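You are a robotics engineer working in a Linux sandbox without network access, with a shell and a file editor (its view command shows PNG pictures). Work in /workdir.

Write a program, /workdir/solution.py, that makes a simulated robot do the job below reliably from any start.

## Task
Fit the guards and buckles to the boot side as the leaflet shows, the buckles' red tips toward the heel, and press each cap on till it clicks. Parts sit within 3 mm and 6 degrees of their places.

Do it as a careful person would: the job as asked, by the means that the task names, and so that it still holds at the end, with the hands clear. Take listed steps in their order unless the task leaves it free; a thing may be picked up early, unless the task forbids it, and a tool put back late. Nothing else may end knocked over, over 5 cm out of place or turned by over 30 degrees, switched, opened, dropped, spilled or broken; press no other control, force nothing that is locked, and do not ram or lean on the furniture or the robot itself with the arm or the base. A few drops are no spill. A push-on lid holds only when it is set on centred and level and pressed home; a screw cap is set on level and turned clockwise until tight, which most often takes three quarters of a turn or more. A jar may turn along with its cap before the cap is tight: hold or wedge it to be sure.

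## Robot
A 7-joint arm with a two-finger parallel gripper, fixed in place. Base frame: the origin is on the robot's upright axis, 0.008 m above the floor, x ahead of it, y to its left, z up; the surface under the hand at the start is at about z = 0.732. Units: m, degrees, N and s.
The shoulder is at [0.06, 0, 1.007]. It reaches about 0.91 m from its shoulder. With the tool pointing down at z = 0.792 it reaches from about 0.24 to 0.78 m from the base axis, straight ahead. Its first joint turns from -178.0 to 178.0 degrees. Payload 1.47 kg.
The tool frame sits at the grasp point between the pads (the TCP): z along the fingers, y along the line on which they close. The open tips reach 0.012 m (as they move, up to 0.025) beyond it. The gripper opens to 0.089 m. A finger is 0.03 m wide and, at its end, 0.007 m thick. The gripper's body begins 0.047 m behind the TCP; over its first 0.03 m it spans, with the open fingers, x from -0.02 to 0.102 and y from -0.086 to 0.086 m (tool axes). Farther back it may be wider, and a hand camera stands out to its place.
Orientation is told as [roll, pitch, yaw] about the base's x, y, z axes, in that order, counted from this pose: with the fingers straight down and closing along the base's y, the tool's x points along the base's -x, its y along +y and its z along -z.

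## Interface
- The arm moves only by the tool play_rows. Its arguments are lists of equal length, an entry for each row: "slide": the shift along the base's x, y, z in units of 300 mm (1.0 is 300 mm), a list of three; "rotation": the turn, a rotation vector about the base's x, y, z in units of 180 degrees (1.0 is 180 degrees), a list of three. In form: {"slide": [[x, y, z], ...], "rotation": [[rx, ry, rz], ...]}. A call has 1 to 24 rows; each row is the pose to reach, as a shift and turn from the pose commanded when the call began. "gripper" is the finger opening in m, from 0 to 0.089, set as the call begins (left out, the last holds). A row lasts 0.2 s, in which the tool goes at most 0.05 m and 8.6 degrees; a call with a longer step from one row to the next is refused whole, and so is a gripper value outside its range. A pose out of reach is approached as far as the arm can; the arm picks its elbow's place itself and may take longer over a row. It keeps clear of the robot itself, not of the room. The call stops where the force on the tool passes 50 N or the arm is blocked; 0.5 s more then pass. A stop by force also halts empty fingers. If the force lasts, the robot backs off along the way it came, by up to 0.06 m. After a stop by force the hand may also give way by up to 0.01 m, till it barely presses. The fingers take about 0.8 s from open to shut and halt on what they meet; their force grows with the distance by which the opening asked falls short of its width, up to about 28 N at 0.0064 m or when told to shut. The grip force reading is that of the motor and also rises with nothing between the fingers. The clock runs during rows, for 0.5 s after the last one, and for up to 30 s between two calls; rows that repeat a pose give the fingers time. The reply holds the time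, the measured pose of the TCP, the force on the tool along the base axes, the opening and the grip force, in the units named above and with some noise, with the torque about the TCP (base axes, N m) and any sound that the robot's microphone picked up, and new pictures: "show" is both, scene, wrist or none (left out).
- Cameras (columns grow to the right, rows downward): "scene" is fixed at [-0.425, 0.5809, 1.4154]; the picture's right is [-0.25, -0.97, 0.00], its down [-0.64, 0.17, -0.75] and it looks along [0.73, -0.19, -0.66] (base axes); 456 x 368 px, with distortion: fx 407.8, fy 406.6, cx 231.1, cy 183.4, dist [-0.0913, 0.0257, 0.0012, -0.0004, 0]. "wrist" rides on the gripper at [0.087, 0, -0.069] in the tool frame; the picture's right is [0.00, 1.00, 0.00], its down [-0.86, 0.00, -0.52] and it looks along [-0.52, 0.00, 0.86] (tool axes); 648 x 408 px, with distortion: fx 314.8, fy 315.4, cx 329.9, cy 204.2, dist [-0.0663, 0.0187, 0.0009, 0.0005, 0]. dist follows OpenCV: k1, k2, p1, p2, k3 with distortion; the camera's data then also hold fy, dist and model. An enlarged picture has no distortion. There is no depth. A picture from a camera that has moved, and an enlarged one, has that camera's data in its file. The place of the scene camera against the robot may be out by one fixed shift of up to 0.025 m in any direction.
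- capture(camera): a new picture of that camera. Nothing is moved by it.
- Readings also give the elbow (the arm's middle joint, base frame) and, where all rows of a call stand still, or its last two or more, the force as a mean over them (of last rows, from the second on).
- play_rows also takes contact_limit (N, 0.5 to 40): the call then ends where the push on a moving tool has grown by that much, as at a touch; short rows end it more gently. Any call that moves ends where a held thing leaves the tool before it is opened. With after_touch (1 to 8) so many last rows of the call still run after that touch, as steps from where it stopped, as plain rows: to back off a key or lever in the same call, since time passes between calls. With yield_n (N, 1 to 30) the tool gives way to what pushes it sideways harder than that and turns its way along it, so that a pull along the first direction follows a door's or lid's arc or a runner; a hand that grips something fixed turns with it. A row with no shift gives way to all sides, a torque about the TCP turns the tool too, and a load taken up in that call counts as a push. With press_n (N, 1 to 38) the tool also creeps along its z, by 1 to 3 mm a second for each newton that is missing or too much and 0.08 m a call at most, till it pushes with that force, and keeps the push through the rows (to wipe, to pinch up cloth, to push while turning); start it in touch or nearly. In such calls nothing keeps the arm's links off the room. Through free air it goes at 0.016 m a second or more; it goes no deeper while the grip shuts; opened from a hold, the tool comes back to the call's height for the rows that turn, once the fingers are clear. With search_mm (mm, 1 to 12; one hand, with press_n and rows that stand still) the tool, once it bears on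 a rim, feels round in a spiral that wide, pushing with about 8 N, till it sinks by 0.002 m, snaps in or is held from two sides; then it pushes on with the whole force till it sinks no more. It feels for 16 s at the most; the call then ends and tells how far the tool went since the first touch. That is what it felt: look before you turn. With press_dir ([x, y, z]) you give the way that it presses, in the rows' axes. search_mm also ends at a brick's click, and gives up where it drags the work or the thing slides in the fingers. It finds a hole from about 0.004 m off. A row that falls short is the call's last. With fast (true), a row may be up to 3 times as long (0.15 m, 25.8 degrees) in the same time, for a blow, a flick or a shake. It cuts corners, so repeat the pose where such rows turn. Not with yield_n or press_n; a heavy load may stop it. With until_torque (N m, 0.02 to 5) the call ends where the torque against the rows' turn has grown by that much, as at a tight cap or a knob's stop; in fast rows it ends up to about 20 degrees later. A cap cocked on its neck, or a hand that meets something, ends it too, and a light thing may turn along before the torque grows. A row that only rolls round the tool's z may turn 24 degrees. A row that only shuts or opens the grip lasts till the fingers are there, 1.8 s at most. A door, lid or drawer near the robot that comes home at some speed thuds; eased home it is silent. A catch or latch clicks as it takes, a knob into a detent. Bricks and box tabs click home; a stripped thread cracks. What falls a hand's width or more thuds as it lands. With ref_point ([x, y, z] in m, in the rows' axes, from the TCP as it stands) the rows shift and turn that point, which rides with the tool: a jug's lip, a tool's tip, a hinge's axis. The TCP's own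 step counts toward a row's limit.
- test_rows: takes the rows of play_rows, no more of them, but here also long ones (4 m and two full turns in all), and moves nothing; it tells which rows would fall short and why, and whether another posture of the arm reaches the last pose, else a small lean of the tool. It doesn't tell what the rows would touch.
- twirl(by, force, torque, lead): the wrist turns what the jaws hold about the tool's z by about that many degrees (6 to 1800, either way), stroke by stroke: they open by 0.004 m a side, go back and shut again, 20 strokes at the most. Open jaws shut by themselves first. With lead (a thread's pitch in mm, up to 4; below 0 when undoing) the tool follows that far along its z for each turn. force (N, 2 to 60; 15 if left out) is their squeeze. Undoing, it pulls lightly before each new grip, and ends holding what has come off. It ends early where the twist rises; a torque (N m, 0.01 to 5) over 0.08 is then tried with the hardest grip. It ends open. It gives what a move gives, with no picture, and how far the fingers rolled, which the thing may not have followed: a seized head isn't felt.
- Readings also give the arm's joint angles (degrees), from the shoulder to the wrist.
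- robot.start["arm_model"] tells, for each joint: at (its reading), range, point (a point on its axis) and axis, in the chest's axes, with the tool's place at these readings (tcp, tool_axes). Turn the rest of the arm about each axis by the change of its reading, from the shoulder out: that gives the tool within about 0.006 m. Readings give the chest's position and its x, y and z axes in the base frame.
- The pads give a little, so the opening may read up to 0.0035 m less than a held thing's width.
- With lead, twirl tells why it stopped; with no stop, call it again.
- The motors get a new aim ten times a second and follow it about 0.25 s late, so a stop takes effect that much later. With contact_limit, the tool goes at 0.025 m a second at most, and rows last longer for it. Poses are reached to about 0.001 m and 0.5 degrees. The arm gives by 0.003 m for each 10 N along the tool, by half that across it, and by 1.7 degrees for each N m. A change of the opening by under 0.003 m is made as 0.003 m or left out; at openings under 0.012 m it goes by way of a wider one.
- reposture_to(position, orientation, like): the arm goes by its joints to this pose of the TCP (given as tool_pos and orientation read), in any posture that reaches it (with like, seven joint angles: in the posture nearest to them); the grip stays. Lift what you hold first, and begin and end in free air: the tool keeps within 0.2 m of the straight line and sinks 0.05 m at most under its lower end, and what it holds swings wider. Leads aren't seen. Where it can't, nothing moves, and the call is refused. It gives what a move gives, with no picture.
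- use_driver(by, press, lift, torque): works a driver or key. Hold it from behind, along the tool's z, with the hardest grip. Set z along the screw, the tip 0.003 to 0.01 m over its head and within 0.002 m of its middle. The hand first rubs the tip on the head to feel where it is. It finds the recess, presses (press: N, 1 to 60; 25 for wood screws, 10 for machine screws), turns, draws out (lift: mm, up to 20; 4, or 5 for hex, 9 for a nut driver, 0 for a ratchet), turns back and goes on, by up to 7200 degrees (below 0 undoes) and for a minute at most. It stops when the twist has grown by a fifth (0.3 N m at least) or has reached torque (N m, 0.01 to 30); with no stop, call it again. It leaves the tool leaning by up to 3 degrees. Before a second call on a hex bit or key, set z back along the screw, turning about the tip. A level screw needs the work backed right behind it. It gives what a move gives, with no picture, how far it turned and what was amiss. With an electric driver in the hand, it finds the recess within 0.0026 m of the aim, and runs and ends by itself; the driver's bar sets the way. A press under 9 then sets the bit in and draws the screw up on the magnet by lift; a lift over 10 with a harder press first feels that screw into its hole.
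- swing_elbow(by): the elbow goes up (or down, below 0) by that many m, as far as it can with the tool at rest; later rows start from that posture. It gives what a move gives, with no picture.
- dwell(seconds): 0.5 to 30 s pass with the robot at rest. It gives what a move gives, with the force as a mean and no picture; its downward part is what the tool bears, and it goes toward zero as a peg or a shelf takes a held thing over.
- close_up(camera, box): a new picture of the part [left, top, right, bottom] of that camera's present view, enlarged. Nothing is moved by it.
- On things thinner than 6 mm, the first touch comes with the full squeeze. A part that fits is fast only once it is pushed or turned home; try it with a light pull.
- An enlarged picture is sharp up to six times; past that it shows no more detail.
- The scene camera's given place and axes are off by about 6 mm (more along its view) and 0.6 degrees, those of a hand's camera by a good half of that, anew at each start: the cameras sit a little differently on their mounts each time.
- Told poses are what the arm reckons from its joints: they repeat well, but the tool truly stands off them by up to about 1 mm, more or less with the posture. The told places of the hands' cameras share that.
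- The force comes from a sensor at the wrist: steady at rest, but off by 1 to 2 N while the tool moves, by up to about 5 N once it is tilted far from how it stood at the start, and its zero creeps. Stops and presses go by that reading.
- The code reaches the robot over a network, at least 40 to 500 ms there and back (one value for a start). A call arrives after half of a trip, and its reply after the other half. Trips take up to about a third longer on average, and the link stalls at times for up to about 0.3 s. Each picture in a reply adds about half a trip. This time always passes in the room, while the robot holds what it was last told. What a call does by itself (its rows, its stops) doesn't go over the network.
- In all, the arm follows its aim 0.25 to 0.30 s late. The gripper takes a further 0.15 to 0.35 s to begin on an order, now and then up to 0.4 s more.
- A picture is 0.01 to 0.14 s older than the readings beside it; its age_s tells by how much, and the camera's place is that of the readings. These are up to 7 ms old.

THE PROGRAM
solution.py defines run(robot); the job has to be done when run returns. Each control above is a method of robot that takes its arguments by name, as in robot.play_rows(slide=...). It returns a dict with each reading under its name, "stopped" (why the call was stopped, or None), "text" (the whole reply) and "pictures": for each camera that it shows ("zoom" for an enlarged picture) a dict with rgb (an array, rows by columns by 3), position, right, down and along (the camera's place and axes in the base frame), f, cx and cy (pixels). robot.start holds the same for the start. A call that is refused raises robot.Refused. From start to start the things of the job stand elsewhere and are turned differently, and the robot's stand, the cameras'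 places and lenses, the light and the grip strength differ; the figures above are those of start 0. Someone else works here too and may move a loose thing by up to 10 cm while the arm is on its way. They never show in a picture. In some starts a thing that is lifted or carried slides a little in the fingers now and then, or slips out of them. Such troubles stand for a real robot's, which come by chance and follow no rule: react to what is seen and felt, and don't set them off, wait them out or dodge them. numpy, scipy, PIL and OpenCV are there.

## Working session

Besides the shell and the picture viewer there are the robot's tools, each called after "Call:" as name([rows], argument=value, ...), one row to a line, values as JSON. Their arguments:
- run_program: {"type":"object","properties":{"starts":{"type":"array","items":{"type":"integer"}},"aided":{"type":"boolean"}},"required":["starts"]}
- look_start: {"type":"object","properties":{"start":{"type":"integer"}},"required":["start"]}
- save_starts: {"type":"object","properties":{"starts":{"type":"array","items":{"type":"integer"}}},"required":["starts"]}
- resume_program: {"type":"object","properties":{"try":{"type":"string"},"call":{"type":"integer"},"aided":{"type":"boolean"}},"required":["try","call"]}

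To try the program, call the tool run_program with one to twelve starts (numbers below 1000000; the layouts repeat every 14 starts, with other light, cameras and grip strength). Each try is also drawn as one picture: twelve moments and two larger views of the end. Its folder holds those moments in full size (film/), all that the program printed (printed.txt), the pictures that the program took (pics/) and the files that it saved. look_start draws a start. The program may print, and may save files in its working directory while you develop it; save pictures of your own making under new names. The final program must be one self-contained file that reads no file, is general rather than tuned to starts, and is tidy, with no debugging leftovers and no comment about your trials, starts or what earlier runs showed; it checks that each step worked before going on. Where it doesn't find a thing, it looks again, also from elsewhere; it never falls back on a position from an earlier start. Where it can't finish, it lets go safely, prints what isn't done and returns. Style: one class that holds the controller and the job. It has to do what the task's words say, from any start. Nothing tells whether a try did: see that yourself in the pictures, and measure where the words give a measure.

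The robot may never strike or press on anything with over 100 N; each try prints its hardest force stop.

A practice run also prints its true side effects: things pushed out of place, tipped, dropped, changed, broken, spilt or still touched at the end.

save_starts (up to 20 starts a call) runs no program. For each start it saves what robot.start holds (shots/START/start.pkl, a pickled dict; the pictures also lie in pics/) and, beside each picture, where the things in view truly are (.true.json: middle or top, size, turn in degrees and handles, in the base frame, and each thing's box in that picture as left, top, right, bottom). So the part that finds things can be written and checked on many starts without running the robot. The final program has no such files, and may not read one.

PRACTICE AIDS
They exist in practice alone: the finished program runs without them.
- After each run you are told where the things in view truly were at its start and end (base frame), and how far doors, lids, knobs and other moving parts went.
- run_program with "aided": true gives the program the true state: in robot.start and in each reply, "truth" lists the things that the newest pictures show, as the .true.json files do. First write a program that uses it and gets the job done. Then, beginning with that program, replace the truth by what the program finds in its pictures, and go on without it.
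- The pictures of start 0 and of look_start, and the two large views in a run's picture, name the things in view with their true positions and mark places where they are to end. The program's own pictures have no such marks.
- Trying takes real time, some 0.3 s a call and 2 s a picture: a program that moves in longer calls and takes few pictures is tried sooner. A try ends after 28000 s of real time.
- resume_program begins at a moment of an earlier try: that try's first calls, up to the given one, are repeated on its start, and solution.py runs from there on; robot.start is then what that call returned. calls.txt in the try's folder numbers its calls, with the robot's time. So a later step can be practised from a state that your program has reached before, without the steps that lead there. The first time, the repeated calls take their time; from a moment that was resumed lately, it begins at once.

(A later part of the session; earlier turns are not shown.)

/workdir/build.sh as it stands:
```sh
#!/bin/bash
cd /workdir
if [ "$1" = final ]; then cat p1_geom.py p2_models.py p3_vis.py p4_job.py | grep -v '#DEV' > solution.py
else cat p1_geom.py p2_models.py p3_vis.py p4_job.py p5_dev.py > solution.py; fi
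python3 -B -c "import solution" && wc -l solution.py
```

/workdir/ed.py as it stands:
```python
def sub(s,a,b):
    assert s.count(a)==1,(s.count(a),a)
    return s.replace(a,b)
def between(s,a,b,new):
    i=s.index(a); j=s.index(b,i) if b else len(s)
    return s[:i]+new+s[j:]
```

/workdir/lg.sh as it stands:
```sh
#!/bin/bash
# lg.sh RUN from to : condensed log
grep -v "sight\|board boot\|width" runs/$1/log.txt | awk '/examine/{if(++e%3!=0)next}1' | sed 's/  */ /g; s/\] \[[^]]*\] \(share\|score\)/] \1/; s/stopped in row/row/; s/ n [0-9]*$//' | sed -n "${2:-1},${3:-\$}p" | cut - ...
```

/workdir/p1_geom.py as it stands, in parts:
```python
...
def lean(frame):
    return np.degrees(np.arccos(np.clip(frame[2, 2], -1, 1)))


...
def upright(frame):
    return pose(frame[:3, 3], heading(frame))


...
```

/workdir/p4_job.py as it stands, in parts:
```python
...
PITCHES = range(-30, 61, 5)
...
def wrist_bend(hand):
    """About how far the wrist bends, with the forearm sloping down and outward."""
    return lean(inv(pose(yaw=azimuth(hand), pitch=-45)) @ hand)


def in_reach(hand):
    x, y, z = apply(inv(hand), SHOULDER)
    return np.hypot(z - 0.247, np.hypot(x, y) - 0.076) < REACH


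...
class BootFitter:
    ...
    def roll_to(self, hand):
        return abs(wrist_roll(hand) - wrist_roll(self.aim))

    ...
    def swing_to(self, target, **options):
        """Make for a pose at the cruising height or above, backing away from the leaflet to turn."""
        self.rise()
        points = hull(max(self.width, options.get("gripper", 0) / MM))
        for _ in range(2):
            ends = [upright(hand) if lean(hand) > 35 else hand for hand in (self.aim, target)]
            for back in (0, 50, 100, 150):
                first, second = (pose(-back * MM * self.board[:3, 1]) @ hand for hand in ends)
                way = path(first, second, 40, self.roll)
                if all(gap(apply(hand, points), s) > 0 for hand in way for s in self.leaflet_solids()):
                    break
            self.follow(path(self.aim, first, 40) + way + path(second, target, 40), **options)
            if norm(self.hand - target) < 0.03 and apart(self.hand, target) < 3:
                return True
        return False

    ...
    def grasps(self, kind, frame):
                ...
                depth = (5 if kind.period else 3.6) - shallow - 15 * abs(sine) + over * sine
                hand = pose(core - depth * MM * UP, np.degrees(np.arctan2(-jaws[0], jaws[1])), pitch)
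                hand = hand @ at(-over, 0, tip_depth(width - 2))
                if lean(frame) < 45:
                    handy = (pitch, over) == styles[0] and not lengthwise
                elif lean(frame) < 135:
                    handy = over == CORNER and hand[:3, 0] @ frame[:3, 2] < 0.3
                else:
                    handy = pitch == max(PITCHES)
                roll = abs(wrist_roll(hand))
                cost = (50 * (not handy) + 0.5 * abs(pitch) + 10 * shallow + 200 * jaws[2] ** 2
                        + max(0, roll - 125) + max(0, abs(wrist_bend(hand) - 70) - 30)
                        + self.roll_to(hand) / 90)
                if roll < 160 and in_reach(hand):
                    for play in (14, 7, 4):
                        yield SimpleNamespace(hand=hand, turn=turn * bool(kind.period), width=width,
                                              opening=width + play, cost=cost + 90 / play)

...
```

```bash
cd /workdir && python3 - <<'E'
from ed import *
s=open('p4_job.py').read()
s=sub(s,'''            ends = [upright(hand) if lean(hand) > 35 else hand for hand in (self.aim, target)]
''','''            ends = [upright(hand) if lean(hand) > 55 and in_reach(upright(hand)) else hand
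                    for hand in (self.aim, target)]
''')
s=sub(s,'''                        + max(0, roll - 125) + max(0, abs(wrist_bend(hand) - 70) - 30)
                        + self.roll_to(hand) / 90)''','''                        + max(0, roll - 125) + self.roll_to(hand) / 90)''')
s=sub(s,"handy = pitch == max(PITCHES)","handy = pitch == max(PITCHES) and wrist_bend(hand) > 35")
open('p4_job.py','w').write(s)
E
./build.sh; for s in 126 128 130 132 134 137; do echo "## $s"; ./lg.sh 034_start$s | grep -A40 "slipped\|isn't seen" | grep "examine\|^survey\|slipped\| put \|seen" | cut -c1-110; done; ./lg.sh 034_start136 | grep -A22 "isn't seen" | cut -c1-120
```

```text
1234 solution.py
## 126
the buckle slipped out of the fingers; looking again
survey 356.4 12 []
 put [-0.51 0.72 9.37] 1 5 [0.0, 0.1, 0.4] [-2.8, 53.8, 63.0, 104.8, -51.7, 57.1, -58.4]
the brass cap slipped out of the fingers; looking again
survey 625.6 6 []
 put [-0.14 0.32 4.92] 0 0 [0.0, 0.2, 0.0] [59.6, 30.5, -8.8, 108.5, 7.0, 41.4, -92.9]
## 128
the buckle slipped out of the fingers; looking again
survey 422.0 12 []
the buckle slipped out of the fingers; looking again
survey 463.3 12 []
 put [ 0.64 -0.46 9.1 ] 1 5 [0.2, -0.1, 0.3] [-7.3, 32.5, 50.2, 122.1, -31.0, 40.1, -67.1]
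## 130
the buckle slipped out of the fingers; looking again
survey 397.0 10 []
the buckle slipped out of the fingers; looking again
survey 438.4 10 []
the brass cap slipped out of the fingers; looking again
 [127] c396 examine brass cap: at [-67.2 107.6 6.6] 10 lean 87 d [-0.8 -2.4 -3.4] score 0.53
survey 607.5 7 []
 put [-0.03 0. 7.95] 27 60 [-0.5, 0.1, 1.2] [-41.4, 81.7, 70.1, 107.8, -20.8, 57.2, -97.3]
 [134] c422 examine brass cap: at [145.3 99.7 -2.2] 103 lean 0 d [ 0.1 -0.1 -9.2] score 0.80
## 132
the white toe slider slipped out of the fingers; looking again
 [75] c123 examine white toe slider: at [-101.5 163.6 -11.3] 90 lean 26 d [ -0.9 0.3 -18.3] score 0.05
 [78] c129 examine white toe slider: at [-96. 122.4 11.4] 101 lean 80 d [4.5 5.3 4.4] score 0.04
survey 238.0 18 []
## 134
the yellow ankle pad isn't seen in the fingers; looking again
 put [-0.32 -0.16 2.95] 0 0 [0.0, -0.2, 1.8] [4.9, 43.0, 49.8, 107.0, -42.4, 50.6, -58.7]
survey 613.8 3 []
## 137
the brass cap slipped out of the fingers; looking again
survey 133.5 16 []
 [63] c129 examine brass cap: at [132.7 -58.7 13.8] 87 lean 0 d [-4.7 4.7 3.8] score 0.79
the grey ankle disc slipped out of the fingers; looking again
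survey 681.7 2 []
the grey ankle disc isn't seen in the fingers; looking again
 [117] c440 held grey ankle disc: at [-5.9 -0.2 -0.9] 178 lean 11 d [ 4.2 -0. 0.9] score 0.18
 put [-0.27 0.52 3.13] 0 0 [-1.0, -0.5, 2.4] [0.0, 15.9, 4.5, 132.0, -2.6, 32.2, -89.5]
 [118] c452 measure red cap: at [367.8 -8.2 -13.4] 0 lean 0 d [-0.1 0.9 0.6] share 0.40 score 0.72
 [119] c455 measure grey ankle disc: at [144. 100. -2.7] 0 lean 0 d [0.6 0.5 0.3] score 0.82
survey 667.3 2 []
== call 455 seat 16 grey ankle disc 667.3
 [120] c457 measure yellow ankle pad: at [-0.6 0.6 0.3] 0 lean 0 d [-0.6 0.6 0.3] score 0.81
pick grey ankle disc 670.5 [-15. -0. -0.] [ 0. -0. -18.44] 70 6.5
 [121] c459 measure grey ankle disc: at [143.5 99.7 -2.9] 0 lean 0 d [-0.5 -0.2 -0.3] score 0.82
 down [ 0.49 -0.16 -0.56] [-7.3, 15.9, 11.0, 132.0, -5.1, 32.6, -73.3] None
 [122] c465 held grey ankle disc: at [ 0.2 -0.1 38.8] 0 lean 0 d [ 0.4 0.4 -0.3] score 0.77
 in [ 0.25 0.33 -0.35] [-1.1, -0.3, 0.2] [3.1, 2.2, 22.4, 148.5, -1.2, 29.1, -68.9] row 20: the force on the tool
 [123] c469 held grey ankle disc: at [0. 0.5 8.1] 0 lean 0 d [-0.3 0. 0.4] score 0.74
 seated [-0.01 0.34 0.07]
 [124] c473 measure grey ankle disc: at [-0.2 0.5 8. ] 0 lean 0 d [-0.2 0.5 0. ] score 0.86
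== call 473 seat 17 red cap 692.5
 [125] c475 measure grey ankle disc: at [-0.2 0.5 8. ] 0 lean 0 d [-0.2 0.5 0. ] score 0.86
pick red cap 693.9 [-90. -0. 0.] [ 0. 0. -21.5] 34 6.8
 [126] c477 measure red cap: at [367.7 -8.5 -13.4] -1 lean 0 d [-0.1 -0.3 0. ] share 0.35 score 0.86
 down [-0.07 -0.6 0.28] [-24.5, 11.7, -4.0, 139.5, 1.6, 29.0, -34.9] None
 [127] c483 held red cap: at [ 0. 0.2 34.7] 0 lean 0 d [ 0.5 0.3 -0.3] score 0.76
 in [-0.11 0.14 3.46] [-1.0, -0.4, 0.3] [6.4, -0.5, 19.6, 147.1, 0.5, 33.8, -70.5] row 7: the force on the tool 
```

```bash
cd /workdir && ./build.sh && wc -l solution.py && cat p4_job.py
```

```text
1234 solution.py
1234 solution.py
# ---------------------------------------------------------------- the hand
# The hand's frame is the told orientation at the TCP: z up the fingers, the camera toward -x.

SHOULDER = np.array([0.06, 0.0, 1.007])
REACH = 0.638
CRUISE = 62
CORNER = 11.5
PITCHES = range(-30, 61, 5)
LOOKOUTS = [(300, 60, 0, 12), (40, 60, 0, 20), (-190, 60, 180, 12),
            (-300, 60, 180, 12), (150, 40, 180, 20), (170, 20, 0, 20), (400, 60, 0, 8)]


def tip_depth(width):
    """How far the finger tips stand beyond the TCP at this opening."""
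    return np.sqrt(55 ** 2 - (width / 2 - 8.9) ** 2) - 29.9


def finger_boxes(width):
    half, tip = width / 2, -tip_depth(width)
    boxes = [((-20, -42 - half, 28), (20, 42 + half, 75))]
    for side in (-1, 1):
        boxes += [((-15, side * half, tip), (15, side * (half + 7.5), tip + 13)),
                  ((-15, side * half, tip + 13), (15, side * (half + 13), 28))]
    return boxes


def hull(width):
    """Points that fill the fingers, the camera and the gripper's body."""
    boxes = finger_boxes(width) + [((-105, -28, 47), (-20, 28, 120)), ((-55, -55, 70), (55, 55, 250))]
    return np.vstack([grid(list(map(np.linspace, *box, (11, 5, 6)))) for box in boxes]) * MM


def azimuth(frame):
    x, y, _ = frame[:3, 3] - SHOULDER
    return np.degrees(np.arctan2(y, x))


def wrist_roll(hand):
    """About how far the wrist's two rolling joints turn in all when the hand has this pose."""
    return wrap(azimuth(hand) - heading(hand) - 180)


def wrist_bend(hand):
    """About how far the wrist bends, with the forearm sloping down and outward."""
    return lean(inv(pose(yaw=azimuth(hand), pitch=-45)) @ hand)


def in_reach(hand):
    x, y, z = apply(inv(hand), SHOULDER)
    return np.hypot(z - 0.247, np.hypot(x, y) - 0.076) < REACH


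def path(start, end, step, roll=None):
    """Poses from start to end. Given the wrist's roll, the turn keeps within its range."""
    first, last = (np.r_[f[:3, 3], Rotation.from_matrix(f[:3, :3]).as_euler("ZYX", degrees=True)]
                   for f in (start, end))
    turn = wrap(last[3] - first[3])
    if roll is not None:
        turn += 360 * round((roll + azimuth(end) - azimuth(start) - turn - wrist_roll(end)) / 360)
    last[3] = first[3] + turn
    count = max(norm(last[:3] - first[:3]) / (step * MM), norm(last[3:] - first[3:]) / 8)
    return [pose(row[:3], *row[3:]) for row in np.linspace(first, last, int(count) + 2)[1:]]


# ---------------------------------------------------------------- the job

class BootFitter:
    """Drives the arm and does the job. A step that doesn't work out raises RuntimeError."""

    def __init__(self, robot):
        self.robot, self.reading = robot, robot.start
        self.aim = self.hand
        self.mount_error = LEVEL
        self.told_mount = inv(self.hand) @ make_view(robot.start["pictures"]["wrist"], LEVEL).told
        self.board = self.leaflet = self.tray = self.held = None
        self.seats, self.loose, self.failed_grasps = leaflet_steps(LEVEL), [], []
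        self.clicked = False

    # ------------------------------------------------------------ moving

    @property
    def hand(self):
        return pose(self.reading["tool_pos"], *self.reading["orientation"][::-1])

    @property
    def width(self):
        return self.reading["width"] / MM

    @property
    def roll(self):
        return sum(self.reading["joint angles"][4::2])

    def play(self, poses, **options):
        """Play one call's rows; tells whether they ran to their end."""
        rows = np.array(poses)
        turns = Rotation.from_matrix(rows[:, :3, :3] @ self.aim[:3, :3].T).as_rotvec()
        self.reading = self.robot.play_rows(slide=((rows[:, :3, 3] - self.aim[:3, 3]) / 0.3).tolist(),
                                            rotation=(turns / np.pi).tolist(), **options)
        self.clicked |= any(word in str(self.reading.get("heard")) for word in ("snap", "click"))
        miss = inv(poses[-1]) @ self.hand
        miss = np.r_[miss[:3, 3] / MM, Rotation.from_matrix(miss[:3, :3]).as_rotvec(degrees=True)]
        arrived = not self.reading["stopped"] and (norm(miss) < 2.5 or "contact_limit" in options)
        if not (arrived or self.reading["stopped"]):
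            self.reading = self.robot.dwell(seconds=1)
            print("   dwell", miss, self.reading["joint angles"])  #DEV
        if not arrived or "press_n" in options:
            self.aim = self.hand
        else:
            self.aim = poses[-1] if "contact_limit" in options else poses[-1] @ nudge(0.3 * miss)
        if self.reading['stopped'] and 'the force on the tool' not in self.reading['stopped'] and 'sank' not in self.reading['stopped']: print('   STOP', self.reading['time_s'], self.reading['stopped'], self.width, self.reading.get('heard'), (inv(self.board) @ self.hand)[:3, 3] / MM)  #DEV
        if self.held and not self.held.kind.soft and self.width < self.held.width - 5:
            name, self.held = self.held.kind.name, None
            raise RuntimeError(f"the {name} slipped out of the fingers")
        return arrived

    def follow(self, poses, **options):
        return all(self.play(poses[k:k + 22], **options) for k in range(0, len(poses), 22))

    def move(self, target, step=30, **options):
        return self.follow(path(self.aim, target, step), **options)

    def grip(self, width):
        self.play([self.aim], gripper=float(np.clip(width * MM, 0, 0.089)))

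    def roll_to(self, hand):
        return abs(wrist_roll(hand) - wrist_roll(self.aim))

    def cruising(self, hand):
        """This pose, lifted if need be till the hand and its load pass over all that lies about."""
        return raised(hand, max(0, CRUISE + (self.board[2, 3] - hand[2, 3]) / MM))

    def rise(self):
        if self.cruising(self.aim)[2, 3] > self.aim[2, 3] + 3 * MM:
            self.move(self.cruising(self.aim), step=15)

    def swing_to(self, target, **options):
        """Make for a pose at the cruising height or above, backing away from the leaflet to turn."""
        self.rise()
        points = hull(max(self.width, options.get("gripper", 0) / MM))
        for _ in range(2):
            ends = [upright(hand) if lean(hand) > 55 and in_reach(upright(hand)) else hand
                    for hand in (self.aim, target)]
            for back in (0, 50, 100, 150):
                first, second = (pose(-back * MM * self.board[:3, 1]) @ hand for hand in ends)
                way = path(first, second, 40, self.roll)
                if all(gap(apply(hand, points), s) > 0 for hand in way for s in self.leaflet_solids()):
                    break
            self.follow(path(self.aim, first, 40) + way + path(second, target, 40), **options)
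            if norm(self.hand - target) < 0.03 and apart(self.hand, target) < 3:
                return True
        return False

    def unwind(self, always=False):
        """Turns of the hand swing the elbow aside or flip the wrist; if so, put them right."""
        joints = self.reading["joint angles"]
        flipped = abs(joints[4]) > 90 and lean(self.aim) < 25
        if always or flipped or abs(joints[2]) > 65 or joints[1] < -35:
            hand = self.board @ at(60, 20, 160, yaw=wrap(heading(self.aim) - heading(self.board)))
            self.swing_to(hand)
            joints = self.reading["joint angles"]  #DEV
            like = [azimuth(hand), 10, 0, 120, 0, 50, wrist_roll(hand)]
            with suppress(self.robot.Refused):
                self.reading = self.robot.reposture_to(position=hand[:3, 3].tolist(), like=like,
                                                       orientation=[0, 0, heading(hand)])
                self.aim = self.hand
            print("   elbow", always, joints, self.reading["joint angles"])  #DEV

    def travel(self, target, **options):
        """Go to a pose, in a fresh posture if the arm gets stuck on the way."""
        if not self.swing_to(target, **options):
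            self.unwind(always=True)
            if not self.swing_to(target, **options):
                raise RuntimeError("the arm didn't get where it was sent")

    def hover(self, hand, **options):
        """Bring the empty hand as near to a pose as its reach and the leaflet allow."""
        hand, points = hand.copy(), hull(89)
        while not in_reach(hand) or any(gap(apply(hand, points), s) < 5 for s in self.leaflet_solids()):
            hand[:3, 3] += 0.01 * unit(SHOULDER - hand[:3, 3])
        self.unwind()
        self.swing_to(hand, **options)

    def touch_down(self, target, force=4):
        """Lower the hand slowly to this pose, or till it meets something."""
        return self.move(target, step=1, contact_limit=force)

    # ------------------------------------------------------------ what stands where

    def floor(self, point):
        """The spot under a point, on whatever would bear a thing there."""
        x, y, _ = apply(inv(self.board), point) / MM
        level = TABLE
        if cv2.pointPolygonTest(np.float32(BOOT_CORNERS), (x, y), False) > 0:
            level = 0
        elif gap(np.array([x, y, WOOD - 1]) * MM, (np.eye(4), WOOD_BOX)) < 0:
            level = WOOD
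        elif self.tray is not None and (abs(apply(inv(self.tray), point) / MM) < TRAY.size)[:2].all():
            level = TRAY_FLOOR
        return self.board @ at(x, y, level)

    def leaflet_solids(self):
        return [] if self.leaflet is None else [(self.leaflet @ LEAFLET_LEAN, LEAFLET_BOX)]

    def fitted(self):
        return [seat for seat in self.seats if seat.done]

    def obstacles(self, thing):
        """The solids that the hand must keep off as it takes a thing, its own flange among them."""
        posts = [(seat.frame, ((-2.5, -2.5, -20), (2.5, 2.5, seat.post)))
                 for seat in self.seats if seat.kind.snaps]
        return ([(self.board, WOOD_BOX)] + posts + self.leaflet_solids() + solids_of([thing])[1:]
                + [(self.tray, box) for box in TRAY_RIM if self.tray is not None]
                + solids_of(other for other in self.fitted() + self.loose if other is not thing))

    def is_known(self, point, kind=None):
        alike = [thing for thing in self.fitted() + self.loose if kind is None or thing.kind is kind]
        return any(gap(point, solid) < 1.5 for solid in solids_of(alike))

    def lacking(self, kind):
        wanted = sum(seat.kind is kind and not seat.done for seat in self.seats)
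        return wanted > sum(thing.kind is kind for thing in self.loose)

    # ------------------------------------------------------------ looking

    def as_view(self, picture):
        view = make_view(picture, self.mount_error)
        view.blinds += [(self.hand, box) for box in finger_boxes(self.width - 2)]
        return view

    def look(self):
        return self.as_view(self.robot.capture(camera="wrist")["pictures"]["wrist"])

    def zoom(self, frame, size):
        """An enlarged picture of what lies within size (mm, along each axis) of a pose."""
        whole = self.robot.start["pictures"]["wrist"]
        full = np.array(np.shape(whole["rgb"])[1::-1])
        camera = self.hand @ self.told_mount @ self.mount_error
        corners = apply(inv(camera) @ frame, grid(np.outer(size, (-MM, MM))))
        pixels = cv2.projectPoints(corners, np.zeros(3), np.zeros(3), lens_of(whole),
                                   np.array(whole.get("dist", np.zeros(5)), float))[0][:, 0]
        half = full * np.clip((np.ptp(pixels, axis=0) / full).max(), 1 / 6, 0.9) / 2
        middle = np.clip((pixels.min(0) + pixels.max(0)) / 2, half, full - half)
        box = [int(edge) for edge in (*(middle - half), *(middle + half))]
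        return self.as_view(self.robot.close_up(camera="wrist", box=box)["pictures"]["zoom"])

    def look_from(self, x, y, yaw, pitch, height=350, **options):
        """Take a picture with the camera at this place over the board."""
        camera = self.board @ at(x, y, height, yaw=yaw, pitch=pitch)
        self.hover(camera @ pose(-self.told_mount[:3, 3]), **options)
        return self.look()

    def measure(self, kind, frame, span, blinds=()):
        """The pose of a thing that should lie like this, give or take a level shift; or None."""
        view = self.zoom(frame @ kind.core, (*np.add(kind.size[:2], span / 2 + 2), 9))
        view.blinds += blinds
        seeds = [pose(frame[:3, 3], yaw) @ pose(-frame[:3, 3]) @ frame for yaw in (0, -4, 4)]
        slack = (span, span, 0), (2, 2, 0.3, 0.5, 0.5, 2)
        found, merit = locate([view], kind, seeds, *slack)
        flipped = locate([view], kind, [frame @ at(z=9.5, roll=180)], *slack)[1] if kind.snaps else 0
        trace(self, "measure", view, kind, found, frame, flipped, merit)  #DEV
        as_thought = lean(inv(frame) @ found) < 3 and abs(found - frame)[2, 3] < 2.5 * MM
        return found if merit > max(0.36, flipped) and as_thought else None

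    def examine(self, kind, point):
        """The pose of a thing near this point, however it lies, seen from three sides; or None."""
        spot, views = raised(self.floor(point), 10), []
        for yaw in (0, -90, 180)[::1 if wrist_roll(self.aim) < 0 else -1]:
            self.hover(self.cruising(spot @ at(z=60, yaw=yaw)), gripper=0.089)
            views.append(self.zoom(spot, (1.25 * kind.size[0] + 3,) * 2 + (10,)))
        found, merit = locate_fallen(views, kind, spot[:3, 3])
        for view in views: trace(self, "examine", view, kind, found, spot, 0, merit)  #DEV
        return found if merit > 0.3 else None

    def measure_held(self):
        """Bring the pose of the held thing in the hand up to date."""
        kind, frame = self.held.kind, self.held.frame
        core = (frame @ kind.core)[:3, 3]
        seeds = [self.hand @ pose(core, pitch=pitch) @ pose(-core) @ frame
                 for pitch in sorted(range(-24, 25, 6), key=abs)]
        view = self.zoom(seeds[0] @ kind.core, (*np.add(kind.size[:2], 6), 11))
        found, merit = locate([view], squashed(kind, self.width) if kind.soft else kind, seeds,
                              (8, 1, 6), (2, 2, 2, 2, 2, 1 if kind.period else 0.01), self.hand)
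        trace(self, "held", view, kind, found, seeds[0], 0, merit)  #DEV
        if merit < 0.27:
            raise RuntimeError(f"the {kind.name} isn't seen in the fingers")
        self.held.frame = inv(self.hand) @ found

    def find_boot(self):
        """Look down from high up, to one side and the other, till the boot's outline shows."""
        self.move(raised(self.aim, max(0, 1100 - self.aim[2, 3] / MM)), gripper=0.089)
        for bearing in azimuth(self.aim) + np.array([0, -25, 25, -50, 50, -80, 80]):
            hand = pose([*SHOULDER[:2], 1.12], bearing) @ at(480, yaw=180, pitch=12)
            self.follow(path(self.aim, hand, 40, self.roll) + [hand])
            view = self.look()
            spots = [on_level(view, pixel, 0.76) for pixel in blobs(view, *BOOT.cues[0], 0.47)]
            for spot in [spot for spot in spots if 0.25 < norm((spot - SHOULDER)[:2]) < 0.75][:6]:
< truncated lines 300-364 >
...not None and not self.is_known((frame @ kind.core)[:3, 3], kind):
            self.loose.append(SimpleNamespace(kind=kind, frame=frame))

    def survey(self):
        """Find the tray and all that is still to be fitted, from more places if need be.

        While something is missing, the likeliest doubtful spots get a closer look as well.
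        """
        self.loose, self.tray = [], None
        mishap, doubts, examined = self.hand, [], []
        for count, lookout in enumerate(LOOKOUTS, 1):
            view = self.look_from(*lookout, gripper=0.089 if count <= 3 else 0.0)
            view.blinds += self.leaflet_solids()
            if self.tray is None:
                self.tray = next((frame for frame, score in self.sightings(view, TRAY) if score > 0.35), None)
            for kind in filter(self.lacking, PARTS):
                for rough, score in self.sightings(view, kind):
                    doubts.append((apart(rough, mishap) / 1500 - score, kind, raised(rough, 7)[:3, 3]))
                    if score > 0.24:
                        self.note(kind, self.measure(kind, rough, 3))
                    if not self.lacking(kind):
                        break
            for _, kind, point in sorted(doubts, key=lambda doubt: doubt[0] + 0.2 * self.is_known(doubt[2])):
                fresh = all(other is not kind or norm(point - spot) > kind.size[0] * MM / 2
                            for other, spot in examined)
                if len(examined) < 2 * count - 4 and fresh and self.lacking(kind) and not self.is_known(point, kind):
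                    examined.append((kind, point))
                    self.note(kind, self.examine(kind, point))
            if not any(map(self.lacking, PARTS)):
                break
        print("survey", self.reading["time_s"], len(self.loose), [k.name for k in PARTS if self.lacking(k)])  #DEV

    # ------------------------------------------------------------ taking

    def grasps(self, kind, frame):
        """Ways to take a thing that lies like this, each with a cost.

        Cheapest are those that let it be fitted at once or, if it has toppled, be stood up.
        """
        core, tall = (frame @ kind.core)[:3, 3], kind.period and lean(frame) > 60
        styles = [(0, kind.offset), (0, CORNER), (0, -CORNER)]
        styles += [(pitch, min(pitch / 2, 15)) for pitch in PITCHES if pitch]
        for turn in range(0, 360, 90 if kind.period else 15):
            lengthwise = bool(kind.period and turn % 180)
            width = kind.grips[lengthwise]
            jaws = (frame @ pose(yaw=turn))[:3, 1]
            if abs(jaws[2]) > (0.5 if kind.period else 0.2):
                continue
            for (pitch, over), shallow in product(styles, np.arange(0, 11 if tall else 3, 2.5)):
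                sine = np.sin(np.radians(pitch))
                depth = (5 if kind.period else 3.6) - shallow - 15 * abs(sine) + over * sine
                hand = pose(core - depth * MM * UP, np.degrees(np.arctan2(-jaws[0], jaws[1])), pitch)
                hand = hand @ at(-over, 0, tip_depth(width - 2))
                if lean(frame) < 45:
                    handy = (pitch, over) == styles[0] and not lengthwise
                elif lean(frame) < 135:
                    handy = over == CORNER and hand[:3, 0] @ frame[:3, 2] < 0.3
                else:
                    handy = pitch == max(PITCHES) and wrist_bend(hand) > 35
                roll = abs(wrist_roll(hand))
                cost = (50 * (not handy) + 0.5 * abs(pitch) + 10 * shallow + 200 * jaws[2] ** 2
                        + max(0, roll - 125) + self.roll_to(hand) / 90)
                if roll < 160 and in_reach(hand):
                    for play in (14, 7, 4):
                        yield SimpleNamespace(hand=hand, turn=turn * bool(kind.period), width=width,
                                              opening=width + play, cost=cost + 90 / play)

    def best_grasp(self, thing):
        best, solids = None, self.obstacles(thing)
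        solids = [solid for solid in solids if gap(thing.frame[:3, 3], solid) < 200]
        for grasp in sorted(self.grasps(thing.kind, thing.frame), key=lambda g: g.cost):
            if best and grasp.cost > best.cost:
                break
            points = apply(grasp.hand, hull(grasp.opening))
            gaps = np.array([gap(points, solid) for solid in solids] + [5])
            grasp.cost += 4 * (np.maximum(3.5 - gaps, 0) ** 2).sum()
            grasp.cost += 60 * sum(apart(hand, grasp.hand) < 8 and norm(hand - grasp.hand) < 0.5
                                   for hand in self.failed_grasps)
            if gaps.min() > 0.3 and (not best or grasp.cost < best.cost):
                best = grasp
        if not best:
            raise RuntimeError(f"the fingers can't get at the {thing.kind.name}")
        return best

    def approach(self, thing):
        """Bring the open hand over a thing; gives the grasp that it is ready for."""
        self.unwind()
        grasp = self.best_grasp(thing)
        print("pick", thing.kind.name, self.reading["time_s"], Rotation.from_matrix((inv(self.board) @ grasp.hand)[:3, :3]).as_euler("ZYX", degrees=True).round(), (inv(grasp.hand) @ thing.frame @ thing.kind.core)[:3, 3] / MM, grasp.opening, round(grasp.cost, 1))  #DEV
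        self.travel(self.cruising(raised(grasp.hand, 30)), gripper=grasp.opening * MM)
        return grasp

    def pick(self, thing):
        """Take a loose thing, after a last look at it."""
        kind, grasp = thing.kind, self.approach(thing)
        frame = self.measure(kind, thing.frame, 8)
        if frame is None or apart(frame, thing.frame) > 3:
            frame = self.examine(kind, (thing.frame if frame is None else frame)[:3, 3])
            if frame is None:
                raise RuntimeError(f"the {kind.name} isn't where it was")
            thing.frame = frame
            grasp = self.approach(thing)
        hand = pose(frame[:3, 3], heading(frame @ inv(thing.frame))) @ pose(-thing.frame[:3, 3]) @ grasp.hand
        self.move(raised(hand, 26))
        self.move(hand, step=5, contact_limit=6)
        print("   down", (inv(hand) @ self.hand)[:3, 3] / MM, self.reading["joint angles"], str(self.reading["stopped"])[:17])  #DEV
        if norm((self.hand - hand)[:3, 3]) > 3 * MM:
            self.failed_grasps.append(hand)
            raise RuntimeError(f"the fingers didn't get down to the {kind.name}")
        self.grip(grasp.width - 9)
        print("   width", round(self.width, 1), self.reading["force"])  #DEV
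        if not (kind.soft or abs(self.width - grasp.width) < 4.5):
            self.grip(grasp.opening)
            self.failed_grasps.append(hand)
            raise RuntimeError(f"the fingers missed the {kind.name}")
        core = inv(self.hand) @ frame @ kind.core
        core = pose(core[:3, 3] * [1, 0, 1], pitch=pitch_of(core)) @ pose(yaw=-grasp.turn)
        self.held = SimpleNamespace(kind=kind, width=grasp.width, frame=core @ inv(kind.core))
        self.loose = [other for other in self.loose if other is not thing]
        self.rise()

    def let_go(self, play=8):
        width, self.held = self.held.width, None
        self.grip(width + play)

    def put_down(self):
        """Set the held thing on a free spot of the bare wood: upright, else on its side, else as it was."""
        def unwanted(pitch):
            tilt = abs(wrap(pitch_of(core) + pitch))
            return tilt if tilt < 40 else 100 + abs(tilt - 85) if tilt < 102 else 400 - tilt

        with suppress(RuntimeError):
            self.measure_held()
        held = self.held
        core = held.frame @ held.kind.core
        pitch = min(PITCHES, key=unwanted)
        spots = [self.board @ at(x, y, WOOD) for x, y in ((140, 100), (160, 45), (140, 150))]
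        spot = max(spots, key=lambda s: min([90] + [apart(s, t.frame) for t in self.loose]))
        hand = spot @ at(z=2, yaw=0 if pitch >= 0 else 180, pitch=pitch) @ pose(-core[:3, 3])
        self.travel(self.cruising(raised(hand, 40)))
        self.move(raised(hand, 30))
        if self.move(raised(hand, 16), step=5, contact_limit=6):
            self.touch_down(hand)
        print("   put", (inv(spot) @ self.hand @ held.frame @ held.kind.core)[:3, 3] / MM, round(lean(self.hand @ held.frame)), round(lean(self.hand)), self.reading["force"], self.reading["joint angles"])  #DEV
        self.let_go(20)
        self.swing_to(self.cruising(upright(self.aim)))
        self.loose.append(SimpleNamespace(kind=held.kind, frame=pose(spot[:3, 3], heading(hand @ held.frame))))
        return self.loose[-1]

    # ------------------------------------------------------------ fitting

    def held_well(self):
        """Whether the held thing stands straight, and a cap far enough forward to clear its part."""
        kind, frame = self.held.kind, self.held.frame
        return lean(frame) < 6 and abs(frame[0, 0]) > 0.9 and (kind is not CAP or frame[0, 3] > 4.8 * MM)

    def carry_to(self, seat):
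        """Bring the held thing over its seat; gives its pose there, as the camera sees the board."""
        places = [seat.frame @ pose(yaw=yaw) for yaw in ((0,) if seat.kind is BUCKLE else (0, 180))]
        if seat.kind is CAP:
            places = [place for place in places if (inv(place) @ seat.base.frame)[0, 3] > 0]
        place = min(places, key=lambda place: self.roll_to(place @ inv(self.held.frame)))
        self.travel(self.cruising(raised(place @ inv(self.held.frame), seat.post + 12)))
        self.measure_held()
        return self.board_from_here() @ inv(self.board) @ place

    def set_on(self, seat, place):
        """Lower the held thing onto its posts, feeling for them if it lands on top."""
        rest = 1.3 if seat.kind.snaps else 0

        def height():
            return (inv(place) @ self.hand @ self.held.frame)[2, 3] / MM - rest

        hand = place @ inv(self.held.frame)
        self.move(raised(hand, seat.post + 4))
        self.touch_down(raised(hand, rest - 0.5))
        print("   in", (inv(place) @ self.hand @ self.held.frame)[:3, 3] / MM, self.reading["force"], self.reading["joint angles"], str(self.reading["stopped"])[:40])  #DEV
        if height() > 1.2:
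            self.play([self.aim] * 3, press_n=4, search_mm=4, press_dir=[0, 0, -1])
            print("   search", (inv(place) @ self.hand @ self.held.frame)[:3, 3] / MM, self.reading["force"], str(self.reading["stopped"])[18:50])  #DEV
        self.measure_held()
        print("   seated", (inv(place) @ self.hand @ self.held.frame)[:3, 3] / MM)  #DEV
        return height() < 2 and apart(self.hand @ self.held.frame, place) < 2

    def press_home(self, kind, place):
        """Press on a cap's top with the shut fingers, harder and harder till it clicks.

        The arm gives outward as it is pushed up, so the stroke leans inward to keep the push straight.
        """
        top = place @ at(-kind.offset, 0, kind.size[2] + tip_depth(0))
        stroke = MM * (0.4 * unit((SHOULDER - top[:3, 3]) * [1, 1, 0]) - UP)
        self.move(raised(self.aim, (top[2, 3] - self.aim[2, 3]) / MM + 6))
        self.grip(0)
        self.move(raised(top, 4))
        self.touch_down(top, 15)
        for depth in range(8, 40, 4):
            self.move(pose(depth * stroke) @ top, step=2.5, contact_limit=30)
            print("   press", (inv(top) @ self.hand)[:3, 3] / MM, self.reading["force"], str(self.reading["stopped"])[:17], self.reading.get("heard"))  #DEV
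            if self.clicked or self.reading["force"][2] > 38:
                break
        self.follow([self.aim] + path(self.aim, top, 6) + path(top, raised(top, 8), 6))

    def is_seated(self, seat):
        """Whether a picture, from the toe's side or the heel's, shows the thing down on its seat."""
        place = seat.frame
        above = solids_of(other for other in self.fitted() if other.base is seat)
        hands = [self.cruising(place @ at(z=50, yaw=yaw)) for yaw in (0, 180)]
        for hand in sorted(hands, key=self.roll_to):
            self.travel(hand, gripper=(seat.kind.grips[0] + 14) * MM)
            frame = self.measure(seat.kind, place, 3.5, above)
            if frame is not None and apart(frame, place) < 3.5 and abs(heading(inv(place) @ frame)) < 5:
                return True
        return False

    def fill(self, seat):
        """Fetch what belongs on a seat, and fit it."""
        kind = seat.kind
        if seat.base and not self.is_seated(seat.base):
            seat.base.done = False
            raise RuntimeError(f"the {seat.base.kind.name} has left its seat")
        things = [thing for thing in self.loose if thing.kind is kind]
        if not things:
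            raise RuntimeError(f"no {kind.name} was found")
        self.pick(min(things, key=lambda thing: apart(thing.frame, self.board)))
        self.clicked = False
        for _ in range(8):
            place = self.carry_to(seat) if self.held_well() else None
            if not self.held_well():
                self.pick(self.put_down())
            elif self.set_on(seat, place):
                break
        else:
            raise RuntimeError(f"the {kind.name} wouldn't go onto its post")
        self.let_go()
        if kind.snaps:
            self.press_home(kind, place)
        seat.done, seat.clicked = self.is_seated(seat), self.clicked
        if not seat.done:
            raise RuntimeError(f"the {kind.name} isn't on its seat")

    def assemble(self):
        """Fill the seats in order; after a mishap, free the hand and take stock afresh."""
        while seat := next((seat for seat in self.seats if not seat.done), None):
            try:
                self.fill(seat)
            except RuntimeError as trouble:
                seat.mishaps += 1
                if seat.mishaps > 6:
                    raise
                print(f"{trouble}; looking again")
                self.free_hand()
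                self.survey()

    def free_hand(self):
        """Put down what is held: on the bare wood or, failing that, right where the hand is."""
        with suppress(RuntimeError):
            if self.held:
                self.put_down()
        with suppress(RuntimeError):
            if self.held:
                self.move(raised(self.aim, -200), step=5, contact_limit=4)
                self.let_go()

    def work(self):
        try:
            self.find_boot()
            self.calibrate()
            self.find_leaflet()
            self.survey()
            self.assemble()
        except (RuntimeError, self.robot.Refused) as trouble:
            print(f"stopping: {trouble}")
            self.free_hand()
        self.move(raised(self.aim, 60))
        for seat in self.seats:
            if not seat.done:
                print(f"not done: {seat.name}")
            elif seat.kind.snaps and not seat.clicked:
                print(f"pressed, but no click was heard: {seat.name}")


def run(robot):
    BootFitter(robot).work()
```

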